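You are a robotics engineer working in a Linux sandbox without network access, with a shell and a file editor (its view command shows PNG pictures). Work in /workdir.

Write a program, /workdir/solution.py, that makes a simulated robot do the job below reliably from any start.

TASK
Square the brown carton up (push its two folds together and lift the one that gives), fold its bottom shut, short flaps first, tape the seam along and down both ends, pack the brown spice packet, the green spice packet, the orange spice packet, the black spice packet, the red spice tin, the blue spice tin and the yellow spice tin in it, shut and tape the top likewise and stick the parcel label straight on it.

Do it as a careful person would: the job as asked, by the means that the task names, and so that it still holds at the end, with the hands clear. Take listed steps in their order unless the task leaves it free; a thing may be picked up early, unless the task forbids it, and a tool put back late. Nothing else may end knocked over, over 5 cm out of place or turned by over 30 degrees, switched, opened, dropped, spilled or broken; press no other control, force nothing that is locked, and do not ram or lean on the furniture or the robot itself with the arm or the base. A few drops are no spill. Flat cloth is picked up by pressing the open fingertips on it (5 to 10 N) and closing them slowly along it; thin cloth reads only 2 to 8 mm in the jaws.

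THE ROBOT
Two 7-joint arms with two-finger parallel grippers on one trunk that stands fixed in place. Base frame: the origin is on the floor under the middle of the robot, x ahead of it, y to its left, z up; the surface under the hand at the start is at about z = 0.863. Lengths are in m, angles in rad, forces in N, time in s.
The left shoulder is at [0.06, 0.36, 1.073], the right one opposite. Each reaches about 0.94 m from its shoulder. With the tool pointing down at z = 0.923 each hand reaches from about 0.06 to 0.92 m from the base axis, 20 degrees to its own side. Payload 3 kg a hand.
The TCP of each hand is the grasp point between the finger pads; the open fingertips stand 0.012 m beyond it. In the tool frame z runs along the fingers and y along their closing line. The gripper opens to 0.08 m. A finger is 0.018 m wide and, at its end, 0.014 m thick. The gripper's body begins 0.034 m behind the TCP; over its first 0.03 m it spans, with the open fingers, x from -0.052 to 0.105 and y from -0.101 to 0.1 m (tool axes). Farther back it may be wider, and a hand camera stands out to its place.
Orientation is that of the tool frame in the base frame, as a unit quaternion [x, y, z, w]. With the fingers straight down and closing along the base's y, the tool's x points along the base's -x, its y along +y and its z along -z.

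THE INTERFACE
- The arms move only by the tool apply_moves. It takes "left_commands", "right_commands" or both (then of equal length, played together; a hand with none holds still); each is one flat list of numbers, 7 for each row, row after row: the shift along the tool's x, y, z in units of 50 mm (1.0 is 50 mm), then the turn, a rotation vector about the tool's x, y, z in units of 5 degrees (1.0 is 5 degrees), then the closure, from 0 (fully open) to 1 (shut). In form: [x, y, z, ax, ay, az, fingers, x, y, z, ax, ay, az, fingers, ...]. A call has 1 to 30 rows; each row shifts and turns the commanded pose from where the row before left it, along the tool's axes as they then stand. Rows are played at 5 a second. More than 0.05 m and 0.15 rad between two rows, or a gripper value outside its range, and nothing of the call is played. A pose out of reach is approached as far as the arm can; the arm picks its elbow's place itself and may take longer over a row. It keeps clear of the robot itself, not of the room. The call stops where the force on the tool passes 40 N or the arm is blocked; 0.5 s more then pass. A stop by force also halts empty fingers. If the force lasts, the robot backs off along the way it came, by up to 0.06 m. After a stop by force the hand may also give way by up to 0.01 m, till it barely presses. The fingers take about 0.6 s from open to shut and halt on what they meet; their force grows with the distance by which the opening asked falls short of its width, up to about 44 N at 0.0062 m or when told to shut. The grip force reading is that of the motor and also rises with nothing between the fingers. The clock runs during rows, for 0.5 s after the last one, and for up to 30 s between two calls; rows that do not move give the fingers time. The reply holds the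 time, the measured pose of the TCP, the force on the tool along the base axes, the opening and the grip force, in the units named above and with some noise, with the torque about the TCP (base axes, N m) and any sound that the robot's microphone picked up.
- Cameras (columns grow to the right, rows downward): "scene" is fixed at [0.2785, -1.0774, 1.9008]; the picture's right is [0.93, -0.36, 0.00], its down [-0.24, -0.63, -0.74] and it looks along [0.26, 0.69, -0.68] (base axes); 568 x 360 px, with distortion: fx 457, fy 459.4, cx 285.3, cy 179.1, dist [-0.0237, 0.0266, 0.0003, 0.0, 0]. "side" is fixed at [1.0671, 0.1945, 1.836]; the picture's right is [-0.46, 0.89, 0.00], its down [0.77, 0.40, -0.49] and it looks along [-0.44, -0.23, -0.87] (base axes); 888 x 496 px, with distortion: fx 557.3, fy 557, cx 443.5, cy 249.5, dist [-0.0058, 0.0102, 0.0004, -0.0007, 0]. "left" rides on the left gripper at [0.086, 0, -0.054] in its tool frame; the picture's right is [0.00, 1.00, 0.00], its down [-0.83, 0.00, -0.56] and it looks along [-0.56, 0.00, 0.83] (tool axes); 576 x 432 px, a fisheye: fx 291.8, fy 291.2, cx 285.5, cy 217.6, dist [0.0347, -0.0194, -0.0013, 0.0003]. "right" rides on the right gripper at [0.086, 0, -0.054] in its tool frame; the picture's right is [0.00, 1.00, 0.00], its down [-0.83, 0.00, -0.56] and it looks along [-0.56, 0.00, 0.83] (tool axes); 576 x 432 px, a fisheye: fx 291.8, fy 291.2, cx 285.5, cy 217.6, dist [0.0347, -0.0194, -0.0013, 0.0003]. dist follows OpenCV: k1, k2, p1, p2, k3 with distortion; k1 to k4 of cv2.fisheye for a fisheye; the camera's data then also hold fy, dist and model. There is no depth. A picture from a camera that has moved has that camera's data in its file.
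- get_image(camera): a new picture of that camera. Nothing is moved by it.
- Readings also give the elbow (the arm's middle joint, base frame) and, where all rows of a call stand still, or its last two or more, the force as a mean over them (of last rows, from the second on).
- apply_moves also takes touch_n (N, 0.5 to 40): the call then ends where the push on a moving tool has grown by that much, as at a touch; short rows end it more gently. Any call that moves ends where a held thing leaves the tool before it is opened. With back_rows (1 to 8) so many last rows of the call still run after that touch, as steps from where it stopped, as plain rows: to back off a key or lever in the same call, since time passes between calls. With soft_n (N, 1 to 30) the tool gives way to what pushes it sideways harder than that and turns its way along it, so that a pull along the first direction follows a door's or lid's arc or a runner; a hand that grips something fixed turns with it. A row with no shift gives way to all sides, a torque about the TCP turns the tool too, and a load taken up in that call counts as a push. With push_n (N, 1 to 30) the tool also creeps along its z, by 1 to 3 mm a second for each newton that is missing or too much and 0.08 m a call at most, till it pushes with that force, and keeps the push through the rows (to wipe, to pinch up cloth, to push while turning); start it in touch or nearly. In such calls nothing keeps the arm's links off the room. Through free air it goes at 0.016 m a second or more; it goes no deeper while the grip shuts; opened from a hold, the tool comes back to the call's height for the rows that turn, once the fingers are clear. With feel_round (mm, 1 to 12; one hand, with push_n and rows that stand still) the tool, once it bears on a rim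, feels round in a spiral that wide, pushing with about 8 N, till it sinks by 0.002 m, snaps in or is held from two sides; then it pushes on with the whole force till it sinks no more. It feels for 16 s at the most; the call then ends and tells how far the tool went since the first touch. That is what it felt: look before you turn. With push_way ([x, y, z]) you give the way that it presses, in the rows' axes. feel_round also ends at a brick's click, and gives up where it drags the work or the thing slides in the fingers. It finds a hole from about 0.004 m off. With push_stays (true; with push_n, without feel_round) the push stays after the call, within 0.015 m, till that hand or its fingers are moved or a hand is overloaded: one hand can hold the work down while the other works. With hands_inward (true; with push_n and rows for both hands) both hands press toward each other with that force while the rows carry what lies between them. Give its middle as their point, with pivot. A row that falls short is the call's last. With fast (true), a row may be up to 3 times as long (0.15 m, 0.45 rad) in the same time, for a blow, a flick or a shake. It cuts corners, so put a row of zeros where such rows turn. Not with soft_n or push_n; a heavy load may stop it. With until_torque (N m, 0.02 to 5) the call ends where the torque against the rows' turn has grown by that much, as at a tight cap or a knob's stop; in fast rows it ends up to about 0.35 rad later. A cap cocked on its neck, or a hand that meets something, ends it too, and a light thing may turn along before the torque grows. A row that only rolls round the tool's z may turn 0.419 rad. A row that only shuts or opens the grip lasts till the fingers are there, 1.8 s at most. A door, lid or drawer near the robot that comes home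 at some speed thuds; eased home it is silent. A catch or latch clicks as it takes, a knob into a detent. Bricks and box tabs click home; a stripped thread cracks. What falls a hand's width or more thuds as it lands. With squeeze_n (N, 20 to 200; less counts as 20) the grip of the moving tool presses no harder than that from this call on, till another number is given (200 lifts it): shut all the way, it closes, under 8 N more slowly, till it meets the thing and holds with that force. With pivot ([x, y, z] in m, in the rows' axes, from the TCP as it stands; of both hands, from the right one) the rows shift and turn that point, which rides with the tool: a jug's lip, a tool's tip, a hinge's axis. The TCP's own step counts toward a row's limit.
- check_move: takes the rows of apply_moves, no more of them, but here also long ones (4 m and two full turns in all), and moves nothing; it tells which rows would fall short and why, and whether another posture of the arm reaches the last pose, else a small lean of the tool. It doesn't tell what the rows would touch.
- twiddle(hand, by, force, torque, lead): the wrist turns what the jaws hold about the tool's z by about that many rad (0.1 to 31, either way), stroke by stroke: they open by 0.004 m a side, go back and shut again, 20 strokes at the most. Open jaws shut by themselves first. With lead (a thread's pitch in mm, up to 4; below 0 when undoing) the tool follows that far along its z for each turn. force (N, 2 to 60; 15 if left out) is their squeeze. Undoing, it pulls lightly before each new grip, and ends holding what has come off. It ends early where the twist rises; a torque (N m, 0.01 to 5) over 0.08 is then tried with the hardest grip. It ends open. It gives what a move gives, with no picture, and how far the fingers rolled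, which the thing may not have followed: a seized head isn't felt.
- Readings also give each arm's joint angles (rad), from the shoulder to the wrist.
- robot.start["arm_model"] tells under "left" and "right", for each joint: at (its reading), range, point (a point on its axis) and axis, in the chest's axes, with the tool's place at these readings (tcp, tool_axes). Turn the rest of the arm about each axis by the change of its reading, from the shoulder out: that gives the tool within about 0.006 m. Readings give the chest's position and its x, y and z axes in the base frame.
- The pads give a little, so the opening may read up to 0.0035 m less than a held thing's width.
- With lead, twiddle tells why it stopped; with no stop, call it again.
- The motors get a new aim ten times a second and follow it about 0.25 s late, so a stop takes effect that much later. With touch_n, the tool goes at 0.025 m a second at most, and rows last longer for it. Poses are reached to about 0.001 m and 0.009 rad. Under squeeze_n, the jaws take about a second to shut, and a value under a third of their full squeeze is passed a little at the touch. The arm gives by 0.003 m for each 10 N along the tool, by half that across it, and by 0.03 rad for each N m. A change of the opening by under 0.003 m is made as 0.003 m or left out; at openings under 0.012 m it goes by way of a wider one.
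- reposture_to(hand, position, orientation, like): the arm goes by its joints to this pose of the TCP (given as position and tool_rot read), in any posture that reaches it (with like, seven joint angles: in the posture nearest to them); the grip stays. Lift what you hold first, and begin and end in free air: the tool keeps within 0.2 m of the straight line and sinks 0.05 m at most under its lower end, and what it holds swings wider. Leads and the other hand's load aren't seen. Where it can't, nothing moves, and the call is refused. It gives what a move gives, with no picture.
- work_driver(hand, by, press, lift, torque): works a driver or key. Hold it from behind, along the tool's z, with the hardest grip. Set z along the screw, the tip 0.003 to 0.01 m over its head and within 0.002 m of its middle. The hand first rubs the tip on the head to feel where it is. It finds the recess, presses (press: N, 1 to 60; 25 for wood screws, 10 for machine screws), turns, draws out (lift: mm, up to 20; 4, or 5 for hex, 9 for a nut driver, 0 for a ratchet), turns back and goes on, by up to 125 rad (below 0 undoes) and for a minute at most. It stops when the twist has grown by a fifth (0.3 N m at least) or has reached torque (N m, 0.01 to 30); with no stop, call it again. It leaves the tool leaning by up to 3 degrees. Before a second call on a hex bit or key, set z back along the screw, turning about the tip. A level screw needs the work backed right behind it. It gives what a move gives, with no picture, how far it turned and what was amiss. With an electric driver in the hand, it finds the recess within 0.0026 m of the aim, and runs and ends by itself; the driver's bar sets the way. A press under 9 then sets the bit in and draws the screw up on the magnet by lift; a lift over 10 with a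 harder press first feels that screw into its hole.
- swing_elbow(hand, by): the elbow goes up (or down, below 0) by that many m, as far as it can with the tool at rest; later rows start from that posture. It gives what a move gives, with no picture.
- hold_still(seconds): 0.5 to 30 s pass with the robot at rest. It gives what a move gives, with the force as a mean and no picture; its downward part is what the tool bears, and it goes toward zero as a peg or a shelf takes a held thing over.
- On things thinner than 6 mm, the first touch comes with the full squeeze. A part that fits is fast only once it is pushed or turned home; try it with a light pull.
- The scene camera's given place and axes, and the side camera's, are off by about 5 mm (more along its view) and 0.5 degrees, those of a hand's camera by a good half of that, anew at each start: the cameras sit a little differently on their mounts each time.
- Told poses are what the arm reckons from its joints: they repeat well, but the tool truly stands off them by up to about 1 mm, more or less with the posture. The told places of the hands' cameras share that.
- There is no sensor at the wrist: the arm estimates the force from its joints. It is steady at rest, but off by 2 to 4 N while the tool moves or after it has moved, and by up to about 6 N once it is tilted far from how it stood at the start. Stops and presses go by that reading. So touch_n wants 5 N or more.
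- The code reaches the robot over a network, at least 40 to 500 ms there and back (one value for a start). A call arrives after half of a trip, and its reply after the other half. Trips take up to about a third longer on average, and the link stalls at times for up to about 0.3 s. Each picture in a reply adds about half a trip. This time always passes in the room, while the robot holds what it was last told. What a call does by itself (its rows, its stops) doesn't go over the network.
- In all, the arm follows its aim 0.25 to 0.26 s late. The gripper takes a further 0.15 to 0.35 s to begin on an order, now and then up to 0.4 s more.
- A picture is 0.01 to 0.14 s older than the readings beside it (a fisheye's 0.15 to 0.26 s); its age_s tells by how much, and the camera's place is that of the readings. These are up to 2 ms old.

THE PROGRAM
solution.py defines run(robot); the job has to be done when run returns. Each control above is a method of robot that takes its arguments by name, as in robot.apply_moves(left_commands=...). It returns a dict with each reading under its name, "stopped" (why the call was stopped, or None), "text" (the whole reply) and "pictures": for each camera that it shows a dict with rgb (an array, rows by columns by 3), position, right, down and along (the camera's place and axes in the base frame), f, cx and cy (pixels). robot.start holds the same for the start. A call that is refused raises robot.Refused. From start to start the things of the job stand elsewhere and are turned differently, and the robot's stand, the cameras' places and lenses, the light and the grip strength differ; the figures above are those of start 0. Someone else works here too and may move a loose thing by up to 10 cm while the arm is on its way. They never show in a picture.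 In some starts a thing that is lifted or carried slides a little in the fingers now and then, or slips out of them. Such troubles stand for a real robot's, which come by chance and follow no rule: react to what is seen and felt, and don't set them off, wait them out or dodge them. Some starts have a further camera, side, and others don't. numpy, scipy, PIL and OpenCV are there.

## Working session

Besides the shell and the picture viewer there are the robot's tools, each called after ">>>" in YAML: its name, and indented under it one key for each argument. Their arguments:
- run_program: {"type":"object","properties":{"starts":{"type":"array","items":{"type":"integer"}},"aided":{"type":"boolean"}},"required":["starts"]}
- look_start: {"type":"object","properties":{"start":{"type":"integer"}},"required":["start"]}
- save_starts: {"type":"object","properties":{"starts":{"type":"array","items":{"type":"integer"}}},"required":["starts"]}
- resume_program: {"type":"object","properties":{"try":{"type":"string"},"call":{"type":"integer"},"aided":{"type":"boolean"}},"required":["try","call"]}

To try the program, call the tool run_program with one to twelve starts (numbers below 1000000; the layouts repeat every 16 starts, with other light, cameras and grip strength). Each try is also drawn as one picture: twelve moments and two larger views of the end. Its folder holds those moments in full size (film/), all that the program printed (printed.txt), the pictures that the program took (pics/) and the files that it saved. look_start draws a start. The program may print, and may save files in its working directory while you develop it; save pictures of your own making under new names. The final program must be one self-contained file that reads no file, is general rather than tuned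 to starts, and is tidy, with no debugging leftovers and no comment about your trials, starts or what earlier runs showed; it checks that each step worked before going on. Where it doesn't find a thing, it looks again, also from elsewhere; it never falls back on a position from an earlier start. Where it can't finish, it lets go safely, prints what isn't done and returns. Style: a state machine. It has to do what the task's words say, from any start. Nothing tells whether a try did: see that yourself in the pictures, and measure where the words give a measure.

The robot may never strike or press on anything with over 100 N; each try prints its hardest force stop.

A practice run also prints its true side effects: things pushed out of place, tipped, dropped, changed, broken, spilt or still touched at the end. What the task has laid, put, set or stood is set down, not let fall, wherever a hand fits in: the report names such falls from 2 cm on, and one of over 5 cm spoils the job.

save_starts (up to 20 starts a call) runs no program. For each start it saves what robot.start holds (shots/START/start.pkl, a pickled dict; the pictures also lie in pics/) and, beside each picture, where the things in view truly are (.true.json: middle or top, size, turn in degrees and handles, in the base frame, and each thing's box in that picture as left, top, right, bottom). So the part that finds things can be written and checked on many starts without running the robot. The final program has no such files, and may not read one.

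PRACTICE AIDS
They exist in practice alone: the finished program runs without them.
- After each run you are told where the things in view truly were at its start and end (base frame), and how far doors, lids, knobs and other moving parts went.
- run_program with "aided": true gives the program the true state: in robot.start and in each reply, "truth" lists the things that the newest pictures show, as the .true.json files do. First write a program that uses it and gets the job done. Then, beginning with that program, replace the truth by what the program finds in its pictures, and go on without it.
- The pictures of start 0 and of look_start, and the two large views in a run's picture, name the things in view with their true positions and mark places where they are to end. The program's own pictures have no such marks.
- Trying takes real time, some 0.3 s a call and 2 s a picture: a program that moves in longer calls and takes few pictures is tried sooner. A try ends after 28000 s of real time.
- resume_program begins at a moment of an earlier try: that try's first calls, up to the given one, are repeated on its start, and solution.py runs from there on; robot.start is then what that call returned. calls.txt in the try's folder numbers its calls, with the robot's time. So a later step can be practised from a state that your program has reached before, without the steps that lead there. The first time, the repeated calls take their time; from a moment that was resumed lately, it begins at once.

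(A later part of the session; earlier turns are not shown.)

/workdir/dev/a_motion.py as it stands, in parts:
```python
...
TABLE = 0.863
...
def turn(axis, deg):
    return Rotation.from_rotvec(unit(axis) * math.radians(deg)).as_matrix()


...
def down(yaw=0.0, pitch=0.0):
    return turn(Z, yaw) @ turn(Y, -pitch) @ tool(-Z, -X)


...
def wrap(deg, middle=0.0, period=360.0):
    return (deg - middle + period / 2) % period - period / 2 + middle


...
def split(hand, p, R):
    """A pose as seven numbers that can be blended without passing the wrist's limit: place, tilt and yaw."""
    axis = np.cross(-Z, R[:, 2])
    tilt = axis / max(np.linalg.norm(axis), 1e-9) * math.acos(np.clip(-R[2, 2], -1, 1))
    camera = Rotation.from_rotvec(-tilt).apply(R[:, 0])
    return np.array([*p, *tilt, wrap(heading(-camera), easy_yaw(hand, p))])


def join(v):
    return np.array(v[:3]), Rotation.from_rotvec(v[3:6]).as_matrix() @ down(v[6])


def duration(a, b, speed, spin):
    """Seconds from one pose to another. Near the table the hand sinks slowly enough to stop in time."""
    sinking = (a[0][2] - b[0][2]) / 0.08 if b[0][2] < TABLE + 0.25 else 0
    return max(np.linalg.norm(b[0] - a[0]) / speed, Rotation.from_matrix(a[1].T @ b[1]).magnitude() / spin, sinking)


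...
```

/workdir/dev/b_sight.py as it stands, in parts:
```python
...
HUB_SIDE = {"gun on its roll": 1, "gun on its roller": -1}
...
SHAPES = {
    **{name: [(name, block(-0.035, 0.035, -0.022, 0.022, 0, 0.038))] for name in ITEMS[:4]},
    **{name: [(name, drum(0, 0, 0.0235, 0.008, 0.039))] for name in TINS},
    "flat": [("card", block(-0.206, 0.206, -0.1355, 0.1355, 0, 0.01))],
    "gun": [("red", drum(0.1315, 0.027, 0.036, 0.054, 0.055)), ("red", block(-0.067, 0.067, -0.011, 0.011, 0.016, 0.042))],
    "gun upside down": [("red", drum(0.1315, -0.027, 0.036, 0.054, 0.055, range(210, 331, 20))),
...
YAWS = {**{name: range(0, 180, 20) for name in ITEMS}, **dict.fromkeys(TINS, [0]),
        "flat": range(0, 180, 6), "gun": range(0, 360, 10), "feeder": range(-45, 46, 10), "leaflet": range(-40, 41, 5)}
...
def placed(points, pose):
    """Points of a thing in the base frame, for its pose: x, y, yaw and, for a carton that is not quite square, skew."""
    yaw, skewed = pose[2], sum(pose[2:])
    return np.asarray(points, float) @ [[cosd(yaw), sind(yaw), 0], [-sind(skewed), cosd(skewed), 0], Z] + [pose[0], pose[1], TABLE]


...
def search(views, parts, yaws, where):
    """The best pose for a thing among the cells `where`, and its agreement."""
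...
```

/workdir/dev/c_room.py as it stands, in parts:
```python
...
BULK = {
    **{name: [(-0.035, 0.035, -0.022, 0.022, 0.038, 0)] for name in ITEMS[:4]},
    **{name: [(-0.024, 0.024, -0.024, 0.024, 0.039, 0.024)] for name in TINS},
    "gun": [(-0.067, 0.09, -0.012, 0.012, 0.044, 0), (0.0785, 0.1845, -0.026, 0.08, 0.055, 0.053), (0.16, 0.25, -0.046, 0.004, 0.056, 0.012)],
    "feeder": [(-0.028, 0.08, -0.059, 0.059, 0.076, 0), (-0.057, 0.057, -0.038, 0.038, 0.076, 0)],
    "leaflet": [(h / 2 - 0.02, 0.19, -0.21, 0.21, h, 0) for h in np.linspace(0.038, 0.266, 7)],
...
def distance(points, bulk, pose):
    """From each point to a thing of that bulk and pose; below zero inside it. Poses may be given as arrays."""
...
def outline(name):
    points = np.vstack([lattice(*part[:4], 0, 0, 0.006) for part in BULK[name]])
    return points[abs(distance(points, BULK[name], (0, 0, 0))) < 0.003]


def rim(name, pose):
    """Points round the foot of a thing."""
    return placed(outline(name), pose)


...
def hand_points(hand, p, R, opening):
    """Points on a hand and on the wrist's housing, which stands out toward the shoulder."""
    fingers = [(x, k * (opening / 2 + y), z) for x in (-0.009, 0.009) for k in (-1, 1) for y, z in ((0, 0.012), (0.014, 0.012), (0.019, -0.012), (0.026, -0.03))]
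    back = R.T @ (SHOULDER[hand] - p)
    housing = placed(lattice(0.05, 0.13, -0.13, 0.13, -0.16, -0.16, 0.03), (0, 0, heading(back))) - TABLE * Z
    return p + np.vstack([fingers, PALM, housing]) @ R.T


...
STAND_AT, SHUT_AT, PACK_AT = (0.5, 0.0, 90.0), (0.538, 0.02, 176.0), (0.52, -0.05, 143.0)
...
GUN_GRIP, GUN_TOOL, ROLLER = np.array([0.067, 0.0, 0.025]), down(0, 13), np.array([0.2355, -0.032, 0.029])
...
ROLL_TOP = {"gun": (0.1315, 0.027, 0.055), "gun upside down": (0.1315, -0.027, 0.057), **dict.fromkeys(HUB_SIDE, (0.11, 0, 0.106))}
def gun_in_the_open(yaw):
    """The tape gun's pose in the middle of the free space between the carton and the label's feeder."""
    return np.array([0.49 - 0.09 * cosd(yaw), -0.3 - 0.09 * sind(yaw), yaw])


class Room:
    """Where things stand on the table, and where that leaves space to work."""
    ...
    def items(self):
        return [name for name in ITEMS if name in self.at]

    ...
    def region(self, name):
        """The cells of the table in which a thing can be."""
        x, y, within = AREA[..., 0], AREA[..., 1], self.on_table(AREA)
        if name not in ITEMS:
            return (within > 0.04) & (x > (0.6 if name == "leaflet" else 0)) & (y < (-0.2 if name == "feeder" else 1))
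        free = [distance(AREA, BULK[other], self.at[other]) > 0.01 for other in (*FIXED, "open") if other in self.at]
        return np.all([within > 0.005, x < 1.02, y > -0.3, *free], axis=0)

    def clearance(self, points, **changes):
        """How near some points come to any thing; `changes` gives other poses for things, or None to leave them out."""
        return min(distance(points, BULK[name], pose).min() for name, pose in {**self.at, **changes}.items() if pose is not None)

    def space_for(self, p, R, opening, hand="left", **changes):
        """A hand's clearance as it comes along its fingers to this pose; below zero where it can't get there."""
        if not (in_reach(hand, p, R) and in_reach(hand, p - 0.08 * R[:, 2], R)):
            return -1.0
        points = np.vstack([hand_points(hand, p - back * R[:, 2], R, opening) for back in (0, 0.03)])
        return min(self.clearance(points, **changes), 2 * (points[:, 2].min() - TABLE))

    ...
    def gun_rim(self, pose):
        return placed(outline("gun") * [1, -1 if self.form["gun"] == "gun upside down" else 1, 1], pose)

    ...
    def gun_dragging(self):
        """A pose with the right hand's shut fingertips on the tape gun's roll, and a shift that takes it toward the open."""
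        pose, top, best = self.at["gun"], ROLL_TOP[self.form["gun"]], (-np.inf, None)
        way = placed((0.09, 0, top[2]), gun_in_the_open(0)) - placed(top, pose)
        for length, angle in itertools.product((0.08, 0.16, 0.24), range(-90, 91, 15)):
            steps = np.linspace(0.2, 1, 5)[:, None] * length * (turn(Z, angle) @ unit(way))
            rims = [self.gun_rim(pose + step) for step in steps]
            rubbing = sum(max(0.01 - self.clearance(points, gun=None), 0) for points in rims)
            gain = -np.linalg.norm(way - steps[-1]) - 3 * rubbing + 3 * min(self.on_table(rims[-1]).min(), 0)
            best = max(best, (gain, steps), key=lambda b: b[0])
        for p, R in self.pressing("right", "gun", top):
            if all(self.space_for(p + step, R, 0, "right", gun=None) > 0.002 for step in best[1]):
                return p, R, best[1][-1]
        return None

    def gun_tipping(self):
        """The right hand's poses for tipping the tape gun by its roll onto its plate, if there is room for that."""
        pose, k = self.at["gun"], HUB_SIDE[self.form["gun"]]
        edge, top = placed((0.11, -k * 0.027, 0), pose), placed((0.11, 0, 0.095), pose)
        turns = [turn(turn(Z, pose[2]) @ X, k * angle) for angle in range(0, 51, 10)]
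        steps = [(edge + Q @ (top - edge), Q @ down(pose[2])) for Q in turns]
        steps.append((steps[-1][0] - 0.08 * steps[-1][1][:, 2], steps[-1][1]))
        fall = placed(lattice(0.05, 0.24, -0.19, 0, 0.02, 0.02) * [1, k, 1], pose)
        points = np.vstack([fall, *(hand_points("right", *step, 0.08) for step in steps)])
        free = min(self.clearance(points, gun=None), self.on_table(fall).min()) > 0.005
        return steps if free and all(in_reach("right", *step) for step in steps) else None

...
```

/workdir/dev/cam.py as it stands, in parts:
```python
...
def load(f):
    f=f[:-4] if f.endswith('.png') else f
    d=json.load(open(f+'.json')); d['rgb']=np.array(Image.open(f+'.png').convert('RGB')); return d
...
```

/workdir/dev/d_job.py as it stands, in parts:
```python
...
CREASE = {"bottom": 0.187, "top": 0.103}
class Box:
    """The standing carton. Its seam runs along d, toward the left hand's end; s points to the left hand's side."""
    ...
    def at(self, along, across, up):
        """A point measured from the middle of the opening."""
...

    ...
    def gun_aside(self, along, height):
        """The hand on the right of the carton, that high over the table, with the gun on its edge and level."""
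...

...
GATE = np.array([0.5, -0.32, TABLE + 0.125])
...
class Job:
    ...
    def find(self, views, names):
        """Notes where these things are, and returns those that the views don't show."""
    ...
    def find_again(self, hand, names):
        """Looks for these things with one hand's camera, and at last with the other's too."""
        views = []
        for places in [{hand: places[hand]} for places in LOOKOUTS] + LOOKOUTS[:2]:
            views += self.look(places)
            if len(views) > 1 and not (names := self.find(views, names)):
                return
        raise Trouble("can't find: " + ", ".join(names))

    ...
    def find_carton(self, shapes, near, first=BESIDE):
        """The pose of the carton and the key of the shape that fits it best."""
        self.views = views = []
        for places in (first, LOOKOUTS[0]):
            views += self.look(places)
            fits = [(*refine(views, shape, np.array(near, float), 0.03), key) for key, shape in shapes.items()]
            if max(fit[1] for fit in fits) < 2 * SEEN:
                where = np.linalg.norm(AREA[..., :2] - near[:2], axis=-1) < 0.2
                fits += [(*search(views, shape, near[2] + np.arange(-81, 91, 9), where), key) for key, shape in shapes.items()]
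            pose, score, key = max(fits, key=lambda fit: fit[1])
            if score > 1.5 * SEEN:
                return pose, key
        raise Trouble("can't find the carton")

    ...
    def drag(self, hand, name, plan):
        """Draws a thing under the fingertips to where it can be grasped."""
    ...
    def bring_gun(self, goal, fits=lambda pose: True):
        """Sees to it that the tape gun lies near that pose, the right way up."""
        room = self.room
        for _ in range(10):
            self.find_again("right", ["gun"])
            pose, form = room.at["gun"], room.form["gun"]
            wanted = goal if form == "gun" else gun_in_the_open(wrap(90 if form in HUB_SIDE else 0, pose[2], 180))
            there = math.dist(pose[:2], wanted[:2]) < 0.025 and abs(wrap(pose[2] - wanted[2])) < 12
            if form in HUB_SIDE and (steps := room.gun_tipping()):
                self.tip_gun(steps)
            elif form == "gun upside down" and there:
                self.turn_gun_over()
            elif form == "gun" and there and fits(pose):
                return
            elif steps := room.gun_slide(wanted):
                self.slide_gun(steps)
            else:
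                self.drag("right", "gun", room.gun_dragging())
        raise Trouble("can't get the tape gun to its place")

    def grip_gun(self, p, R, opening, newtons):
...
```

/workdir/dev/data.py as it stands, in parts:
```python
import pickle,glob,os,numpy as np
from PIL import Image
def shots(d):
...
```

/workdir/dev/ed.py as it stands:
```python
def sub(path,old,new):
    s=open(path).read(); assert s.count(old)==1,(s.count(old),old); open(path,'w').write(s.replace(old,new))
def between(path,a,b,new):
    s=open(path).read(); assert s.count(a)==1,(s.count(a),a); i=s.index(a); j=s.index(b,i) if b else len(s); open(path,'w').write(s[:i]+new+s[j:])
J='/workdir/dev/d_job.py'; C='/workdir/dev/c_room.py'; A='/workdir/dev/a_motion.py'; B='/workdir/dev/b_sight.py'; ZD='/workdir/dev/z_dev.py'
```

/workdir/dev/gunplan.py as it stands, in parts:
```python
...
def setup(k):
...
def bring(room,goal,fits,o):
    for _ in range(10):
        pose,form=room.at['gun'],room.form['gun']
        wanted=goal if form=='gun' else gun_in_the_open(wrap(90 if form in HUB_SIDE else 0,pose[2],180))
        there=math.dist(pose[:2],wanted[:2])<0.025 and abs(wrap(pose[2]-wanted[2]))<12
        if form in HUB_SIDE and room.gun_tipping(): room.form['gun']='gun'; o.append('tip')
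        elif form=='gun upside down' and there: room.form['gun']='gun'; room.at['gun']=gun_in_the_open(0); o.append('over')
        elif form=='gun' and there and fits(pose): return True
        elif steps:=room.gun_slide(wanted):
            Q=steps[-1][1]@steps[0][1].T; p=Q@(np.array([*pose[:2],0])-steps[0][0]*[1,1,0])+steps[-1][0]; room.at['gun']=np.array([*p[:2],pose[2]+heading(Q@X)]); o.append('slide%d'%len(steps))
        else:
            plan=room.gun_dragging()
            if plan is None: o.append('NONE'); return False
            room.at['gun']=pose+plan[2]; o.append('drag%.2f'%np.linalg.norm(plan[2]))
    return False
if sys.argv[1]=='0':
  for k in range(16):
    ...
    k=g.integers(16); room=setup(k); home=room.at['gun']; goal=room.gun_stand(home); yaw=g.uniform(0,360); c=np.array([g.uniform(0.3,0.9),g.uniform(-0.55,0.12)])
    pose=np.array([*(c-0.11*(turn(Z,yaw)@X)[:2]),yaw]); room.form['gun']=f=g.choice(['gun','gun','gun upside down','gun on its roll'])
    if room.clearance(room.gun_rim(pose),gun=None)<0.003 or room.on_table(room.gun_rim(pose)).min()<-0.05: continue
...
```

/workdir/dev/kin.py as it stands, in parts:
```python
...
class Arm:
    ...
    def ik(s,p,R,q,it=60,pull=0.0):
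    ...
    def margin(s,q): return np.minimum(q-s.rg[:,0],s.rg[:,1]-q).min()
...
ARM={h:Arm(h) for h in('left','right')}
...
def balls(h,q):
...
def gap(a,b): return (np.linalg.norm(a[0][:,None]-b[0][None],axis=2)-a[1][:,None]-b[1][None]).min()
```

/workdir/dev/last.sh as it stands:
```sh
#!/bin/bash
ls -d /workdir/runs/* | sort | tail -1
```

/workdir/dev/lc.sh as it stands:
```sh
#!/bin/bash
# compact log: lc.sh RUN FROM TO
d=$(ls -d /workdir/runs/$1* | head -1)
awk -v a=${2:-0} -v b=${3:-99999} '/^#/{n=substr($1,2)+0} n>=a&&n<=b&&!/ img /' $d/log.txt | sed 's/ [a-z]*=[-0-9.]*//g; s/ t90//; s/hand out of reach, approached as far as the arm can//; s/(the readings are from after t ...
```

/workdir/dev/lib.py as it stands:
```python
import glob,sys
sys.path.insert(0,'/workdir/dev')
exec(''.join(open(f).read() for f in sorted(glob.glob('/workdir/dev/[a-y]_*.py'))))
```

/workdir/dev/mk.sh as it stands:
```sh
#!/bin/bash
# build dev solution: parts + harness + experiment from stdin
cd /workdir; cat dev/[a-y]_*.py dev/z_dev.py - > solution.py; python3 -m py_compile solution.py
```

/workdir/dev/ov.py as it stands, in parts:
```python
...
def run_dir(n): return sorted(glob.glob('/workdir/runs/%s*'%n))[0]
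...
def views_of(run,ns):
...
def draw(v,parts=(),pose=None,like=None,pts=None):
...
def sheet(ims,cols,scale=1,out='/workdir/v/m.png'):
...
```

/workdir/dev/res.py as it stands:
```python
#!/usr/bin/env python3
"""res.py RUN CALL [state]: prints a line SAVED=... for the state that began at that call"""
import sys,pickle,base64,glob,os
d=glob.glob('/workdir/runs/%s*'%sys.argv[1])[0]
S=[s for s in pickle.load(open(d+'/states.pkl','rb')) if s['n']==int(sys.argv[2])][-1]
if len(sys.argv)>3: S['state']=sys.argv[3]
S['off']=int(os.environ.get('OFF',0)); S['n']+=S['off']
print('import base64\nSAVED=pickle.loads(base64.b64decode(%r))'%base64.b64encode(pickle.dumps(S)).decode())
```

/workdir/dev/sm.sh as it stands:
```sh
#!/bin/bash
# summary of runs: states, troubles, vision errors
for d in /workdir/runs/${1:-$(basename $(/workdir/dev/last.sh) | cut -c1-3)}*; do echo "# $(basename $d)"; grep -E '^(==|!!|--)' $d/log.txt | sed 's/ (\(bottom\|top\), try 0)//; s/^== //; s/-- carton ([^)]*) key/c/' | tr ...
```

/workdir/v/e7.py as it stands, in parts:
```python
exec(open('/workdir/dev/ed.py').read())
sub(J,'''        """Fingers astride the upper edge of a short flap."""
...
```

```bash
cd /workdir; python3 - <<'E'
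exec(open('dev/ed.py').read())
sub(C,'''    def gun_tipping(self):
        """The right hand's poses for tipping the tape gun by its roll onto its plate, if there is room for that."""
        pose, k = self.at["gun"], HUB_SIDE[self.form["gun"]]
''','''    def righting_place(self):
        """The pose in the open, turned no more than it need be, at which the fallen tape gun can be laid the right way up."""
        yaw = self.at["gun"][2]
        if self.form["gun"] in HUB_SIDE:
            poses = [gun_in_the_open(yaw + twist) for twist in sorted(range(-180, 180, 10), key=abs)]
            return next((pose for pose in poses if all(self.gun_tipping(pose + twist * Z) for twist in (-10, 0, 10))), poses[0])
        return gun_in_the_open(wrap(0, yaw, 180))

    def gun_tipping(self, pose):
        """The right hand's poses for tipping the tape gun by its roll onto its plate, if there is room for that."""
        k = HUB_SIDE[self.form["gun"]]
''')
sub(J,'''gun_in_the_open(wrap(90 if form in HUB_SIDE else 0, pose[2], 180))''','room.righting_place()')
sub(J,'room.gun_tipping()','room.gun_tipping(pose)')
sub('dev/gunplan.py','''gun_in_the_open(wrap(90 if form in HUB_SIDE else 0,pose[2],180))''','room.righting_place()')
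sub('dev/gunplan.py','room.gun_tipping()','room.gun_tipping(pose)')
sub('dev/gunplan.py',"'gun on its roll']","'gun on its roll','gun on its roller']")
E
time python3 dev/gunplan.py 400; (time python3 dev/plan.py 3) 2>&1 | cut -c1-150
```

```text
10 upside down [0.8  0.09] 133 False NONE [8.7000e-01 1.0000e-02 1.3296e+02] 0s
12 on its roll [ 0.62 -0.3 ] 247 False drag0.16 drag0.08 drag0.08 drag0.08 drag0.08 drag0.08 drag0.08 drag0.08 drag0.08 drag0.08 [ 5.8000e-01 -2.0000e-01  2.4721e+02] 3s
4 on its roller [ 0.38 -0.2 ] 12 False drag0.16 drag0.08 drag0.08 drag0.08 drag0.08 drag0.08 drag0.08 drag0.08 drag0.08 drag0.08 [ 0.33 -0.28 11.91] 3s
14  [0.71 0.08] 309 False NONE [6.4000e-01 1.6000e-01 3.0932e+02] 0s
15 on its roller [ 0.42 -0.42] 64 False slide6 slide6 slide6 slide6 slide6 slide6 slide6 slide6 slide6 slide6 [ 0.45 -0.38 63.92] 1s
6 on its roller [ 0.75 -0.36] 253 False drag0.24 drag0.08 drag0.08 drag0.08 drag0.08 drag0.08 drag0.08 drag0.08 drag0.08 drag0.08 [ 4.7000e-01 -1.8000e-01  2.5323e+02] 3s
1 upside down [0.86 0.1 ] 267 False NONE [8.6000e-01 2.1000e-01 2.6694e+02] 0s
12 on its roller [ 0.36 -0.21] 9 False drag0.16 drag0.08 drag0.08 drag0.08 drag0.08 drag0.08 drag0.08 drag0.08 drag0.08 drag0.08 [ 0.32 -0.28  8.73] 3s
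13  [0.82 0.12] 71 False NONE [7.900e-01 2.000e-02 7.051e+01] 0s
bad 9
0 0 2s bro blu slide |
1 0 4s bro gre ora red slide |
2 0 1s gre slide |
3 0 3s bro gre blu slide |
4 0 2s bro red blu slide |
5 0 0s slide |
6 0 3s bro ora red slide |
7 0 2s gre red blu slide |
8 0 2s bro blu slide |
9 0 4s bro gre ora blu slide |
10 0 2s gre blu slide |
11 0 2s bro yel slide |
12 0 1s red slide |
13 0 2s bla blu yel slide |
14 0 2s ora blu slide |
15 0 3s ora bla blu slide |

real	1m54.346s
user	1m54.413s
sys	0m0.080s
real	1m4.545s
user	1m4.681s
sys	0m0.052s
```

```bash
cd /workdir; python3 - <<'E'
exec(open('dev/ed.py').read())
sub(C,'''        way = placed((0.09, 0, top[2]), gun_in_the_open(0)) - placed(top, pose)
        for length, angle in itertools.product((0.08, 0.16, 0.24), range(-90, 91, 15)):''','''        way = placed((0.54, -0.32, top[2]), (0, 0, 0)) - placed(top, pose)
        for length, angle in itertools.product((0.04, 0.1, 0.17, 0.24), range(-90, 91, 15)):''')
E
python3 dev/gunplan.py 400 | cut -c1-100; (dev/res.py 090_start16 132; echo "def run(robot): dev(robot,SAVED,until='flip')") | dev/mk.sh
```

```text
13  [ 0.89 -0.55] 50 False drag0.04 drag0.04 drag0.04 drag0.04 drag0.04 drag0.04 drag0.04 drag0.04 d
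10 upside down [0.8  0.09] 133 False NONE [8.7000e-01 1.0000e-02 1.3296e+02] 0s
14  [0.71 0.08] 309 False NONE [6.4000e-01 1.6000e-01 3.0932e+02] 0s
15 on its roller [ 0.42 -0.42] 64 False slide6 slide6 slide6 slide6 slide6 slide6 slide6 slide6 slid
6 on its roller [ 0.75 -0.36] 253 False drag0.24 drag0.04 drag0.04 drag0.04 drag0.04 drag0.04 drag0.
1 upside down [0.86 0.1 ] 267 False NONE [8.6000e-01 2.1000e-01 2.6694e+02] 0s
2  [0.34 0.11] 236 False drag0.04 drag0.04 drag0.04 drag0.04 drag0.04 drag0.04 drag0.04 drag0.04 dra
13  [0.82 0.12] 71 False NONE [7.900e-01 2.000e-02 7.051e+01] 0s
bad 8
```

>>> resume_program:
  try: "090_start16"
  call: 132
  aided: true

```text
start 16: the program ran to its end; ended at 432 s after 87 calls; force stops 0; side effects: none; picture: runs/091_start16/film.png
truly, at the start (base frame, m): brown carton middle [0.641, -0.033, 0.865], turned -95.0 degrees; spice packet middle [0.612, 0.194, 0.882], turned -136.0 degrees; brown carton inside top [0.596, -0.029, 0.951], turned -95.0 degrees; spice packet middle [0.784, 0.318, 0.882], turned 28.0 degrees; spice packet middle [0.709, 0.173, 0.882], turned -159.0 degrees; spice packet middle [0.617, 0.358, 0.882], turned 15.0 degrees; spice tin middle [0.496, 0.38, 0.882], turned 55.0 degrees; spice tin middle [0.414, 0.138, 0.882], turned 64.0 degrees; spice tin middle [0.442, 0.253, 0.882], turned -59.0 degrees; parcel label middle [0.662, -0.548, 0.938], turned -79.0 degrees; brown carton back wall middle [0.626, -0.202, 0.875], turned to 178.0 degrees (shut 90.0, open 0.0); brown carton back bottom flap middle [0.532, -0.194, 0.875], turned to 0.0 degrees (shut 90.0, open 0.0); brown carton back top flap middle [0.719, -0.21, 0.875], turned to 0.0 degrees (shut 90.0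, open 0.0); brown carton right wall middle [0.623, -0.237, 0.868], turned to 2.0 degrees (shut 90.0, open 0.0); brown carton left wall middle [0.644, 0.002, 0.872], turned to 2.0 degrees (shut 90.0, open 0.0); brown carton front bottom flap middle [0.547, -0.025, 0.865], turned to 0.0 degrees (shut 90.0, open 0.0)
truly, at the end (base frame, m): brown carton middle [0.522, -0.07, 0.999], turned -4.0 degrees; spice packet middle [0.59, 0.229, 0.882], turned -180.0 degrees; brown carton inside top [0.528, 0.017, 1.044], turned -4.0 degrees; spice packet middle [0.784, 0.318, 0.882], turned 28.0 degrees; spice packet middle [0.709, 0.173, 0.882], turned -159.0 degrees; spice packet middle [0.617, 0.358, 0.882], turned 15.0 degrees; spice tin middle [0.496, 0.38, 0.882], turned 55.0 degrees; spice tin middle [0.37, 0.167, 0.882], turned 56.0 degrees; spice tin middle [0.442, 0.253, 0.882], turned -59.0 degrees; parcel label middle [0.662, -0.548, 0.938], turned -79.0 degrees; brown carton back bottom flap middle [0.535, 0.069, 1.076], turned to 52.9 degrees (shut 90.0, open 0.0); brown carton back wall middle [0.538, 0.103, 0.999], turned to 91.0 degrees (shut 90.0, open 0.0); brown carton left bottom flap middle [0.451, 0.022, 1.048], turned to 88.2 degrees (shut 90.0, open 0.0); brown carton front bottom flap middle [0.524, -0.035, 1.076], turned to 53.0 degrees (shut 90.0, open 0.0); brown carton right bottom flap middle [0.608, 0.011, 1.048], turned to 88.2 degrees (shut 90.0, open 0.0); label feeder middle [0.687, -0.543, 0.9], turned -79.0 degrees
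truly, parts that move: brown carton back wall turns from 90 (shut) to 0 (open) degrees: 178 at the start, 90.2 to 178 on the way, 91 at the end; brown carton back bottom flap turns from 90 (shut) to 0 (open) degrees: 0 at the start, -0.1 to 90.3 on the way, 52.9 at the end; brown carton back top flap turns from 90 (shut) to 0 (open) degrees: 0 at the start, 0 to 0.1 on the way, 0.1 at the end; brown carton right wall turns from 90 (shut) to 0 (open) degrees: 2 at the start, 2 to 132.5 on the way, 89.8 at the end; brown carton left wall turns from 90 (shut) to 0 (open) degrees: 2 at the start, 2 to 132.5 on the way, 89 at the end; brown carton front bottom flap turns from 90 (shut) to 0 (open) degrees: 0 at the start, 0 to 90.3 on the way, 53 at the end; brown carton right bottom flap turns from 90 (shut) to 0 (open) degrees: -0 at the start, -1.9 to 116.2 on the way, 88.2 at the end; brown carton right top flap turns from 90 (shut) to 0 (open) degrees: -0 at the start, -0 to -0 on the way, 0 at the end
tape: there is no room to shift: gun
tape: there is no room to shift: gun
tape: there is no room to shift: gun
tape: there is no room to shift: gun
tape: there is no room to shift: gun
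tape: there is no room to shift: gun
tape: there is no room to shift: gun
Not done: the step 'tape' (bottom, 0 items packed) and all that follows it.
```

```bash
cd /workdir; cat > v/t.py <<'E'
import sys; sys.argv=['','x']
src=open('/workdir/dev/gunplan.py').read(); exec(src[:src.index("if sys.argv[1]")])
room=setup(0); room.at['gun']=np.array([0.953,-0.176,121.95]); print(room.at)
top=placed(ROLL_TOP['gun'],room.at['gun']); print(top, distance(top,BULK['leaflet'],room.at['leaflet']))
for yaw in range(0,360,40):
  print(yaw,[ '%5.0f'%(1e3*room.space_for(top+0.012*Z,down(yaw,pitch)@turn(X,roll),0,'right',gun=None)) for pitch,roll in ((0,0),(14,0),(-14,0),(0,20),(0,-20),(0,40),(0,-40),(14,40),(-14,-40),(30,0),(-30,0))])
print(room.clearance(room.gun_rim(room.at['gun']),gun=None))
E
python3 v/t.py
```

```text
{'gun': array([  0.953,  -0.176, 121.95 ]), 'feeder': array([ 0.66453095, -0.54571421, 11.27399792]), 'leaflet': array([ 0.8525986 , -0.06444802, 21.01267411]), 'open': array([5.38e-01, 2.00e-02, 1.76e+02])}
[ 0.86050319 -0.07870874  0.918     ] 0.01573459227785838
0 ['-1000', '-1000', '-1000', '-1000', '-1000', '-1000', '-1000', '-1000', '-1000', '  -46', '-1000']
40 ['-1000', '-1000', '-1000', '-1000', '-1000', '-1000', '-1000', '  -53', '-1000', '  -14', '-1000']
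80 ['-1000', '-1000', '-1000', '  -19', '-1000', '  -55', '-1000', '  -47', '-1000', '-1000', '-1000']
120 ['-1000', '-1000', '-1000', '  -19', '-1000', '  -37', '-1000', '  -16', '-1000', '-1000', '-1000']
160 ['-1000', '-1000', '-1000', '-1000', '-1000', '  -17', '-1000', '-1000', '-1000', '-1000', '  -45']
200 ['-1000', '-1000', '-1000', '-1000', '-1000', '-1000', '-1000', '-1000', '-1000', '-1000', '  -26']
240 ['-1000', '-1000', '-1000', '-1000', '-1000', '-1000', '-1000', '-1000', '-1000', '-1000', '-1000']
280 ['-1000', '-1000', '-1000', '-1000', '  -19', '-1000', '  -49', '-1000', '  -45', '-1000', '-1000']
320 ['-1000', '-1000', '-1000', '-1000', '  -19', '-1000', '   -7', '-1000', '   -5', '-1000', '-1000']
-0.05139320806960665
```

```bash
cd /workdir; python3 - <<'E'
import pickle
S=pickle.load(open('runs/090_start16/shots.pkl','rb'))
last=None
for s in S:
    for t in s['truth'] or []:
        if 'leaflet' in t['name']:
            k=(tuple(round(x,3) for x in t['centre']),t['yaw'],t.get('tilt'))
            if k!=last: print(s['n'],k); last=k
E
```

```text
(no output)
```

```bash
cd /workdir; cat dev/ov.py | head -40; python3 - <<'E'
import pickle,glob,json
for f in glob.glob('shots/0/pics/*true.json')+glob.glob('shots/16/pics/*true.json'):
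    for t in json.load(open(f)):
        if 'leaflet' in t['name']: print(f,t)
E
```

```text
"""helpers: views from a run's shots, overlays"""
exec(open('/workdir/dev/lib.py').read())
import data,pickle,os
from PIL import Image
def run_dir(n): return sorted(glob.glob('/workdir/runs/%s*'%n))[0]
def mounts_of(d): return pickle.load(open((d if os.path.exists(d+'/states.pkl') else run_dir('054'))+'/states.pkl','rb'))[-1]['job']['mounts']
def views_of(run,ns):
    d=run_dir(run); M=mounts_of(d); S={s['n']:s for s in data.shots(d)}
    return [View(data.pic(S[n]),S[n]['hand'],S[n]['opening'],M[S[n]['hand']]) for n in ns]
def pix(v,P):
    x,y,z=((np.atleast_2d(P)-v.eye)@v.axes.T).T; c=v.picture; r=np.maximum(np.hypot(x,y),1e-9); a=np.arctan2(r,z); s=a*np.polyval([*c['dist'][::-1],1],a*a)/r
    return np.c_[x*s*c['f']+c['cx'],y*s*c['fy']+c['cy']]
def draw(v,parts=(),pose=None,like=None,pts=None):
    im=np.ascontiguousarray(v.picture['rgb'] if like is None else np.uint8(np.dstack([v.likeness(like)*255]*3)))
    im=im.copy()
    for col,c in parts:
        P=placed(c,pose); ahead=P.mean(0)-v.eye; pl=tool(ahead,v.axes[0])[:,:2]; R=P-v.eye; f=R@pl/(R@ahead)[:,None]
        H=P[cv2.convexHull(np.float32(f),returnPoints=False)[:,0]]
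        for a,b in zip(H,np.roll(H,-1,0)):
            for u in pix(v,np.linspace(a,b,25)): cv2.circle(im,(int(round(u[0])),int(round(u[1]))),0,(255,0,255),-1)
    if pts is not None:
        for u in pix(v,pts): cv2.circle(im,(int(round(u[0])),int(round(u[1]))),1,(0,255,255),-1)
    return im[::-1,::-1]
def sheet(ims,cols,scale=1,out='/workdir/v/m.png'):
    h,w=ims[0].shape[:2]; ims=list(ims)+[np.zeros_like(ims[0])]*(-len(ims)%cols)
    W=np.vstack([np.hstack(ims[i:i+cols]) for i in range(0,len(ims),cols)])
    Image.fromarray(W).resize((int(W.shape[1]*scale),int(W.shape[0]*scale)),Image.LANCZOS).save(out)
def wall(run,n=None,pose=(0.5375,0.018,170),h=0.187,k=-1,hand='left'):
    d=run_dir(run); n=n or [s['n'] for s in data.shots(d) if s['hand']==hand][-1]
    v,=views_of(run,[n]); b=Box(pose,h); v.hidden[:]=False
    P=b.at(k*0.1235,0,0)+np.arange(-0.1,0.1,0.0005)[None,:,None]*b.s+np.arange(0.02,-0.12,-0.0005)[:,None,None]*Z
    im=np.dstack([np.nan_to_num(v.sample(np.float32(v.picture['rgb'][...,c]),P)) for c in range(3)]).astype(np.uint8).copy()
    for u in np.arange(0,0.11,0.02): cv2.line(im,(0,int((u+0.02)/0.0005)),(30,int((u+0.02)/0.0005)),(0,0,0)); cv2.putText(im,'%d'%round(u*1000),(32,int((u+0.02)/0.0005)+4),0,0.4,(0,0,0))
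    return imTraceback (most recent call last):
  File "<stdin>", line 4, in <module>
TypeError: string indices must be integers, not 'str'
```

```bash
cd /workdir; cat > v/t.py <<'E'
exec(open('/workdir/dev/ov.py').read())
d=run_dir('090_start16'); S=data.shots(d); st=pickle.load(open(d+'/states.pkl','rb'))[-1]
ns=[s['n'] for s in S if s['hand']=='right' and 136<s['n']<145]; print(ns)
n0=[s['n'] for s in S if s['hand']=='right'][:2]
room=Room(); room.at=dict(st['at']); room.corner=st['corner']
vs=views_of('090_start16',ns[-2:]); v0=views_of('090_start16',n0)
p,sc=search(vs,SHAPES['leaflet'],YAWS['leaflet'],room.region('leaflet')); print(st['at']['leaflet'],p,sc)
sheet([draw(v,SHAPES['leaflet'],st['at']['leaflet'],pts=rim('leaflet',st['at']['leaflet'])[::3]) for v in (v0[1],vs[1])],2)
E
python3 v/t.py
```

```text
[138, 140]
[ 0.85254343 -0.06378884 20.95756377] [ 0.9193657  -0.04136941 24.3281313 ] 0.42173564434051514
```

View /workdir/v/m.png

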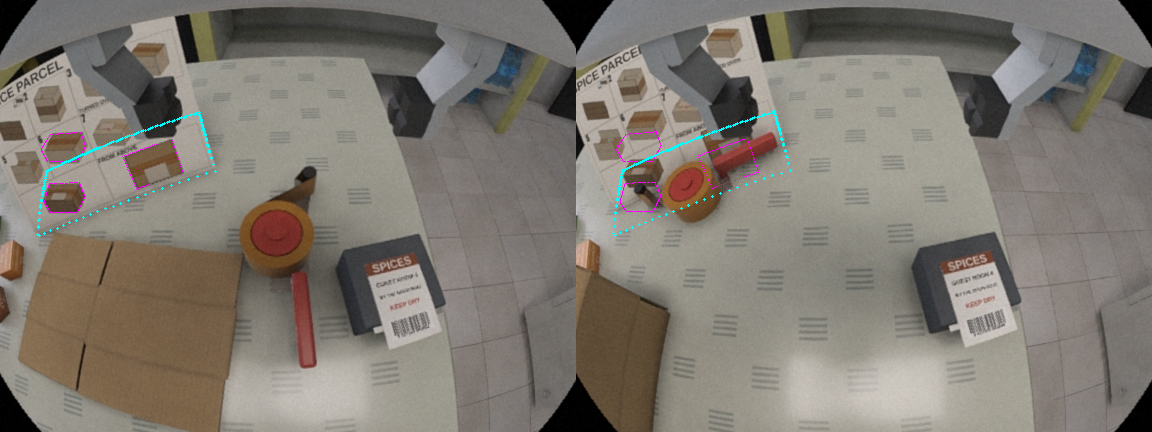

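```bash
cd /workdir; python3 - <<'E'
exec(open('dev/ed.py').read())
sub(J,'''            else:
                self.drag("right", "gun", room.gun_dragging())
''','''            else:
                self.find(self.views, ["leaflet"])
                self.drag("right", "gun", room.gun_dragging())
''')
sub(J,'''        views = []
        for places in [{hand''','''        self.views = views = []
        for places in [{hand''')
E
(dev/res.py 090_start16 132; echo "def run(robot): dev(robot,SAVED,until='flip',hook=lambda j,r:setattr(j,'attempt',6))") | dev/mk.sh
```

```text
(no output)
```

>>> resume_program:
  try: "090_start16"
  call: 132
  aided: true

```text
start 16: the program ran to its end; ended at 491 s after 77 calls; force stops 0; side effects: none; picture: runs/092_start16/film.png
truly, at the start (base frame, m): brown carton middle [0.641, -0.033, 0.865], turned -95.0 degrees; spice packet middle [0.612, 0.194, 0.882], turned -136.0 degrees; brown carton inside top [0.596, -0.029, 0.951], turned -95.0 degrees; spice packet middle [0.784, 0.318, 0.882], turned 28.0 degrees; spice packet middle [0.709, 0.173, 0.882], turned -159.0 degrees; spice packet middle [0.617, 0.358, 0.882], turned 15.0 degrees; spice tin middle [0.496, 0.38, 0.882], turned 55.0 degrees; spice tin middle [0.414, 0.138, 0.882], turned 64.0 degrees; spice tin middle [0.442, 0.253, 0.882], turned -59.0 degrees; parcel label middle [0.662, -0.548, 0.938], turned -79.0 degrees; brown carton back wall middle [0.626, -0.202, 0.875], turned to 178.0 degrees (shut 90.0, open 0.0); brown carton back bottom flap middle [0.532, -0.194, 0.875], turned to 0.0 degrees (shut 90.0, open 0.0); brown carton back top flap middle [0.719, -0.21, 0.875], turned to 0.0 degrees (shut 90.0, open 0.0);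 brown carton right wall middle [0.623, -0.237, 0.868], turned to 2.0 degrees (shut 90.0, open 0.0); brown carton left wall middle [0.644, 0.002, 0.872], turned to 2.0 degrees (shut 90.0, open 0.0); brown carton front bottom flap middle [0.547, -0.025, 0.865], turned to 0.0 degrees (shut 90.0, open 0.0)
truly, at the end (base frame, m): brown carton middle [0.524, -0.07, 0.999], turned -4.0 degrees; spice packet middle [0.59, 0.229, 0.882], turned -180.0 degrees; brown carton inside top [0.53, 0.017, 1.044], turned -4.0 degrees; spice packet middle [0.784, 0.318, 0.882], turned 28.0 degrees; spice packet middle [0.709, 0.173, 0.882], turned -159.0 degrees; spice packet middle [0.617, 0.358, 0.882], turned 15.0 degrees; spice tin middle [0.496, 0.38, 0.882], turned 55.0 degrees; spice tin middle [0.37, 0.167, 0.882], turned 56.0 degrees; spice tin middle [0.442, 0.253, 0.882], turned -59.0 degrees; parcel label middle [0.662, -0.548, 0.938], turned -79.0 degrees; brown carton left bottom flap middle [0.453, 0.022, 1.046], turned to 90.0 degrees (shut 90.0, open 0.0); brown carton right bottom flap middle [0.61, 0.012, 1.046], turned to 90.0 degrees (shut 90.0, open 0.0); brown carton left wall middle [0.41, 0.026, 0.999], turned to 89.1 degrees (shut 90.0, open 0.0); brown carton back bottom flap middle [0.536, 0.06, 1.05], turned to 90.3 degrees (shut 90.0, open 0.0); brown carton right wall middle [0.653, 0.008, 0.999], turned to 89.1 degrees (shut 90.0, open 0.0); brown carton front bottom flap middle [0.527, -0.026, 1.05], turned to 90.3 degrees (shut 90.0, open 0.0)
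truly, parts that move: brown carton back wall turns from 90 (shut) to 0 (open) degrees: 178 at the start, 90.9 to 178 on the way, 90.9 at the end; brown carton back bottom flap turns from 90 (shut) to 0 (open) degrees: 0 at the start, 0 to 90.3 on the way, 90.3 at the end; brown carton back top flap turns from 90 (shut) to 0 (open) degrees: 0 at the start, 0 to 1.5 on the way, 1.5 at the end; brown carton right wall turns from 90 (shut) to 0 (open) degrees: 2 at the start, 2 to 89.1 on the way, 89.1 at the end; brown carton left wall turns from 90 (shut) to 0 (open) degrees: 2 at the start, 2 to 89.1 on the way, 89.1 at the end; brown carton front bottom flap turns from 90 (shut) to 0 (open) degrees: 0 at the start, 0 to 90.3 on the way, 90.3 at the end; brown carton left bottom flap turns from 90 (shut) to 0 (open) degrees: 88.2 at the start, 88.2 to 90 on the way, 90 at the end; brown carton right bottom flap turns from 90 (shut) to 0 (open) degrees: 88.2 at the start, 88.2 to 90 on the way, 90 at the end
```

```bash
cd /workdir; W=130 dev/lc.sh 092 132 175; dev/sm.sh 092; grep -n "== tape" runs/090_start19/log.txt | head -4; (dev/res.py 090_start19 480; echo "def run(robot): dev(robot,SAVED,hook=lambda j,r:setattr(j,'attempt',6))") | dev/mk.sh
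```

```text
#133 hold_still t294 L(0.457,0.025,1.142) F(-0.7,0.1,0.3) o0.0540 R(0.578,-0.118,1.250) F(1.9,1.7,2.3) o0.0151  
== tape (bottom, try 6) @133
#134 t299 L(0.529,0.209,1.311) F(0.4,0.3,-0.3) o0.0801 R(0.530,-0.210,1.312) F(-0.2,1.1,1.4) o0.0801  
#137 reposture_to t301 R(0.530,-0.209,1.311) F(0.6,0.0,1.8) o0.0801 J(0.48,-0.24,-0.28,1.76,0.31,1.53,-1.36)  
-- carton (0.531,0.018,176.512,-1.393) key 90 err(2,1,0.5)
#138 t305 R(0.465,-0.279,1.253) F(-0.4,1.9,2.0) o0.0801  
#140 t308 R(0.661,-0.400,1.230) F(0.4,0.4,1.8) o0.0801  
.. found gun(0.953,-0.176,121.918) 
.. found leaflet(0.919,-0.042,24.145) 
#142 t318 R(0.842,-0.113,1.036) F(0.4,2.3,4.1) o0.0000  
#143 t320 R(0.858,-0.083,0.960) F(2.5,2.8,1.7) o0.0000  
#144 t321 R(0.858,-0.082,0.961) F(1.4,2.4,3.5) o0.0000  
#145 t324 R(0.862,-0.072,0.937) F(-0.5,3.4,1.7) o0.0000  STOP:stopped in row 12 (right hand): the force on the tool changed by as 
#146 t331 R(0.673,-0.217,0.938) F(4.4,4.7,11.3) o0.0000  
#147 t332 R(0.665,-0.236,0.986) F(1.7,2.5,2.3) o0.0000  
#148 t333 R(0.665,-0.235,1.156) F(0.9,1.3,-0.3) o0.0000  
#149 t339 R(0.465,-0.279,1.248) F(-1.4,0.2,0.5) o0.0801  
#151 reposture_to t341 R(0.466,-0.280,1.253) F(1.5,1.0,3.0) o0.0801 J(0.34,-0.25,-0.15,1.83,0.02,1.84,0.21)  
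#152 t343 R(0.662,-0.398,1.228) F(-0.6,0.4,1.9) o0.0801  
.. found gun(0.764,-0.321,122.116) 
#154 t352 R(0.732,-0.272,0.947) F(-0.4,1.8,0.8) o0.0501  
#155 t353 R(0.732,-0.273,0.948) F(-0.5,1.7,0.9) o0.0501  
#156 t354 R(0.734,-0.273,0.949) F(-0.3,1.1,2.7) o0.0501  
#157 t356 R(0.735,-0.274,0.910) F(-0.2,0.1,1.8) o0.0501  
#158 t359 R(0.734,-0.274,0.909) F(-3.1,2.3,0.8) o0.0218  
#159 t365 R(0.516,-0.328,0.909) F(2.7,0.7,3.4) o0.0218  
#160 t372 R(0.459,-0.315,0.909) F(-0.8,-0.7,4.1) o0.0218  
#161 t378 R(0.635,-0.360,0.909) F(-1.6,0.8,1.9) o0.0218  
#162 t380 R(0.665,-0.369,0.909) F(-1.2,3.3,1.2) o0.0218  
#163 t382 R(0.664,-0.369,1.110) F(-0.1,-0.1,1.3) o0.0498  
#164 t385 R(0.465,-0.281,1.251) F(-1.7,2.4,1.3) o0.0798  
#166 t387 R(0.660,-0.403,1.230) F(0.4,1.2,-0.2) o0.0798  
.. found gun(0.610,-0.374,4.372) 
#168 t395 L(0.369,0.145,1.187) F(0.4,2.3,0.0) o0.0801 R(0.691,-0.112,1.187) F(0.9,-0.1,2.9) o0.0798  
#171 reposture_to t396 R(0.689,-0.109,1.187) F(-1.1,0.7,3.1) o0.0798 J(-0.08,0.55,0.51,1.09,0.17,1.64,-1.74)  
-- carton (0.530,0.017,175.497,-1.138) key 50 err(2,0,-0.5)
#172 t399 L(0.458,0.022,1.163) F(0.6,1.9,1.7) o0.0739  
#173 t402 L(0.459,0.022,1.066) F(1.1,1.4,12.0) o0.0398  
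#174 t404 L(0.459,0.022,1.066) F(-0.5,1.2,14.2) o0.0398  
#175 t411 R(0.661,-0.369,1.036) F(0.6,0.1,1.5) o0.0498  
# 092_start16
tape (bottom, try 6) @133;c 90 err(2,1,0.5);c 50 err(2,0,-0.5);c 90 err(2,1,-0.1);-- tape 21 23 26 25 32 30 30 31 31 32 32 33 34 33 30 33;flip @209;end @209;

168:== tape (bottom, try 0) @134
194:== tape (bottom, try 1) @155
534:== tape (top, try 0) @441
578:== tape (top, try 1) @480
```

>>> resume_program:
  try: "090_start19"
  call: 480
  aided: true

```text
start 19: the program ran to its end; ended at 1242 s after 78 calls; force stops 0; side effects: none; picture: runs/093_start19/film.png
truly, at the start (base frame, m): brown carton middle [0.559, -0.065, 0.865], turned -160.0 degrees; spice packet middle [0.725, 0.085, 0.882], turned -144.0 degrees; brown carton inside top [0.544, -0.023, 0.951], turned -160.0 degrees; spice packet middle [0.529, 0.157, 0.882], turned -87.0 degrees; spice packet middle [0.482, 0.28, 0.882], turned 118.0 degrees; spice packet middle [0.761, 0.348, 0.882], turned 143.0 degrees; spice tin middle [0.496, 0.448, 0.882], turned -153.0 degrees; spice tin middle [0.625, 0.27, 0.882], turned -81.0 degrees; spice tin middle [0.645, 0.346, 0.882], turned 117.0 degrees; parcel label middle [0.698, -0.514, 0.938], turned -82.0 degrees; brown carton left top flap middle [0.623, -0.137, 0.872], turned to 0.0 degrees (shut 90.0, open 0.0); brown carton front top flap middle [0.592, -0.153, 0.865], turned to 0.0 degrees (shut 90.0, open 0.0); brown carton left wall middle [0.592, -0.053, 0.872], turned to 2.0 degrees (shut 90.0, open 0.0); brown carton back top flap middle [0.432, -0.211, 0.875], turned to 0.0 degrees (shut 90.0, open 0.0); red tape gun middle [0.606, -0.338, 0.892], turned 11.0 degrees; brown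 carton back wall middle [0.4, -0.123, 0.875], turned to 178.0 degrees (shut 90.0, open 0.0)
truly, at the end (base frame, m): brown carton middle [0.531, -0.066, 0.915], turned 175.0 degrees; brown carton inside top [0.538, 0.02, 0.871], turned 175.0 degrees; spice packet middle [0.447, 0.064, 0.889], turned 77.0 degrees; spice packet middle [0.492, 0.058, 0.889], turned -103.0 degrees; spice packet middle [0.554, 0.055, 0.887], turned -93.0 degrees; spice tin middle [0.628, -0.018, 0.89], turned 160.0 degrees; spice tin middle [0.537, -0.013, 0.886], turned 73.0 degrees; parcel label middle [0.53, -0.02, 0.968], turned -94.0 degrees; red tape gun middle [0.608, -0.337, 0.892], turned 11.0 degrees; label feeder middle [0.724, -0.51, 0.9], turned -82.0 degrees; brown carton back top flap middle [0.539, 0.064, 0.966], turned to 90.2 degrees (shut 90.0, open 0.0); brown carton right top flap middle [0.458, 0.027, 0.962], turned to 90.0 degrees (shut 90.0, open 0.0); brown carton back wall middle [0.542, 0.107, 0.915], turned to 90.9 degrees (shut 90.0, open 0.0); brown carton left top flap middle [0.615, 0.013, 0.962], turned to 90.0 degrees (shut 90.0, open 0.0); brown carton front top flap middle [0.534, -0.023, 0.966], turned to 90.2 degrees (shut 90.0, open 0.0); brown carton right wall middle [0.415, 0.03, 0.915], turned to 89.1 degrees (shut 90.0, open 0.0)
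truly, parts that move: brown carton left top flap turns from 90 (shut) to 0 (open) degrees: 0 at the start, -1.5 to 119.2 on the way, 90 at the end; brown carton front top flap turns from 90 (shut) to 0 (open) degrees: 0 at the start, 0 to 90.3 on the way, 90.2 at the end; brown carton left wall turns from 90 (shut) to 0 (open) degrees: 2 at the start, 2 to 132 on the way, 89.1 at the end; brown carton back top flap turns from 90 (shut) to 0 (open) degrees: 0 at the start, 0 to 90.3 on the way, 90.2 at the end; brown carton back wall turns from 90 (shut) to 0 (open) degrees: 178 at the start, 90.1 to 178 on the way, 90.9 at the end; brown carton right top flap turns from 90 (shut) to 0 (open) degrees: -0 at the start, -0.2 to 117 on the way, 90 at the end; brown carton right wall turns from 90 (shut) to 0 (open) degrees: 2 at the start, 2 to 132 on the way, 89.1 at the end; brown carton left bottom flap turns from 90 (shut) to 0 (open) degrees: 0 at the start, -1 to 122.6 on the way, 89.7 at the end
```

```bash
cd /workdir; cat > v/t.py <<'E'
exec(open('/workdir/dev/lib.py').read())
import pickle,json
from kin import *
L=pickle.load(open('/workdir/v/layouts2.pkl','rb'))
gunpts=np.vstack([np.vstack([outline('gun')[::3]+[0,0,z] for z in (0.002,0.055)])])
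rows=[json.loads(l) for l in open('/workdir/runs/090_start37/readings.txt')]
q0=[r for r in rows if r['tag']=='tape' and 0.02<r['right_opening']<0.024 and r['right_position'][2]>0.96][0]; ql=np.array(q0['left_joint angles']); q0=np.array(q0['right_joint angles'])
def roller(b,a,u,l,aside=0):
    p,R=b.roller(a,u,l); return p+aside*b.s,R
def check(route):
  for side,h in CREASE.items():
    b=Box(SHUT_AT,h); keys=[(GATE,down(8)@GUN_TOOL)]+route(b); K=[split('right',*k) for k in keys]
    poses=[join(v) for a,c in zip(K,K[1:]) for v in np.linspace(a,c,12)]
    q=q0; m=9; g=9
    for p,R in poses:
        q,ok=ARM['right'].ik(p,R,q,pull=0.2); m=min(m,ARM['right'].margin(q) if ok else -1); g=min(g,gap(balls('left',ql),balls('right',q)))
    G=[p+(gunpts-GUN_GRIP)@(R@GUN_TOOL.T).T for p,R in poses]; H=[hand_points('right',p,R,0.022) for p,R in poses]
    P=np.vstack(G+H); o={}
    for n in ('feeder','leaflet'): o[n]=min(distance(P,BULK[n],L[k][0][n]).min() for k in range(16))
    o['carton']=distance(P,[(-0.123,0.123,-0.089,0.089,h+0.003,0)],SHUT_AT).min(); o['table']=P[:,2].min()-TABLE
    T=sum(duration(a,c,0.22,0.72) for a,c in zip(poses,poses[1:]))
    print(side,{k:round(v*1e3) for k,v in o.items()},'margin %.2f gap %.0f T %.1f'%(m,g*1e3,T),'top',round(max(p[2] for p,R in poses)-TABLE,2))
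check(lambda b:[b.gun_aside(0.03,0.22),b.roller(-0.2,0.15,45),b.roller(-0.16,0.06,-5),b.roller(-0.15,-0.06,-5)])
check(lambda b:[roller(b,-0.13,0.11-b.height,45,-0.24),roller(b,-0.16,-0.03,-5,-0.15),b.roller(-0.16,-0.04,-5),b.roller(-0.15,-0.06,-5)])
check(lambda b:[roller(b,-0.15,0.1-b.height,10,-0.2),roller(b,-0.155,-0.04,-5,-0.1),b.roller(-0.15,-0.06,-5)])
check(lambda b:[roller(b,-0.155,0.11-b.height,10,-0.18),b.roller(-0.155,-0.05,-5)])
E
python3 v/t.py
```

```text
bottom {'feeder': -5, 'leaflet': 67, 'carton': 13, 'table': -79} margin -1.00 gap 16 T 8.4 top 0.48
top {'feeder': -5, 'leaflet': 32, 'carton': 13, 'table': -79} margin -1.00 gap 16 T 8.6 top 0.39
bottom {'feeder': -13, 'leaflet': 58, 'carton': 13, 'table': -70} margin -1.00 gap 10 T 6.4 top 0.32
top {'feeder': -13, 'leaflet': 24, 'carton': 13, 'table': -70} margin -1.00 gap 10 T 6.6 top 0.25
bottom {'feeder': -17, 'leaflet': 47, 'carton': 13, 'table': -67} margin -1.00 gap -12 T 5.2 top 0.31
top {'feeder': -17, 'leaflet': 29, 'carton': 13, 'table': -67} margin -1.00 gap -7 T 5.2 top 0.27
bottom {'feeder': -12, 'leaflet': 48, 'carton': 13, 'table': -66} margin -1.00 gap -10 T 5.0 top 0.3
top {'feeder': -12, 'leaflet': 37, 'carton': 16, 'table': -66} margin -1.00 gap -8 T 5.0 top 0.28
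```

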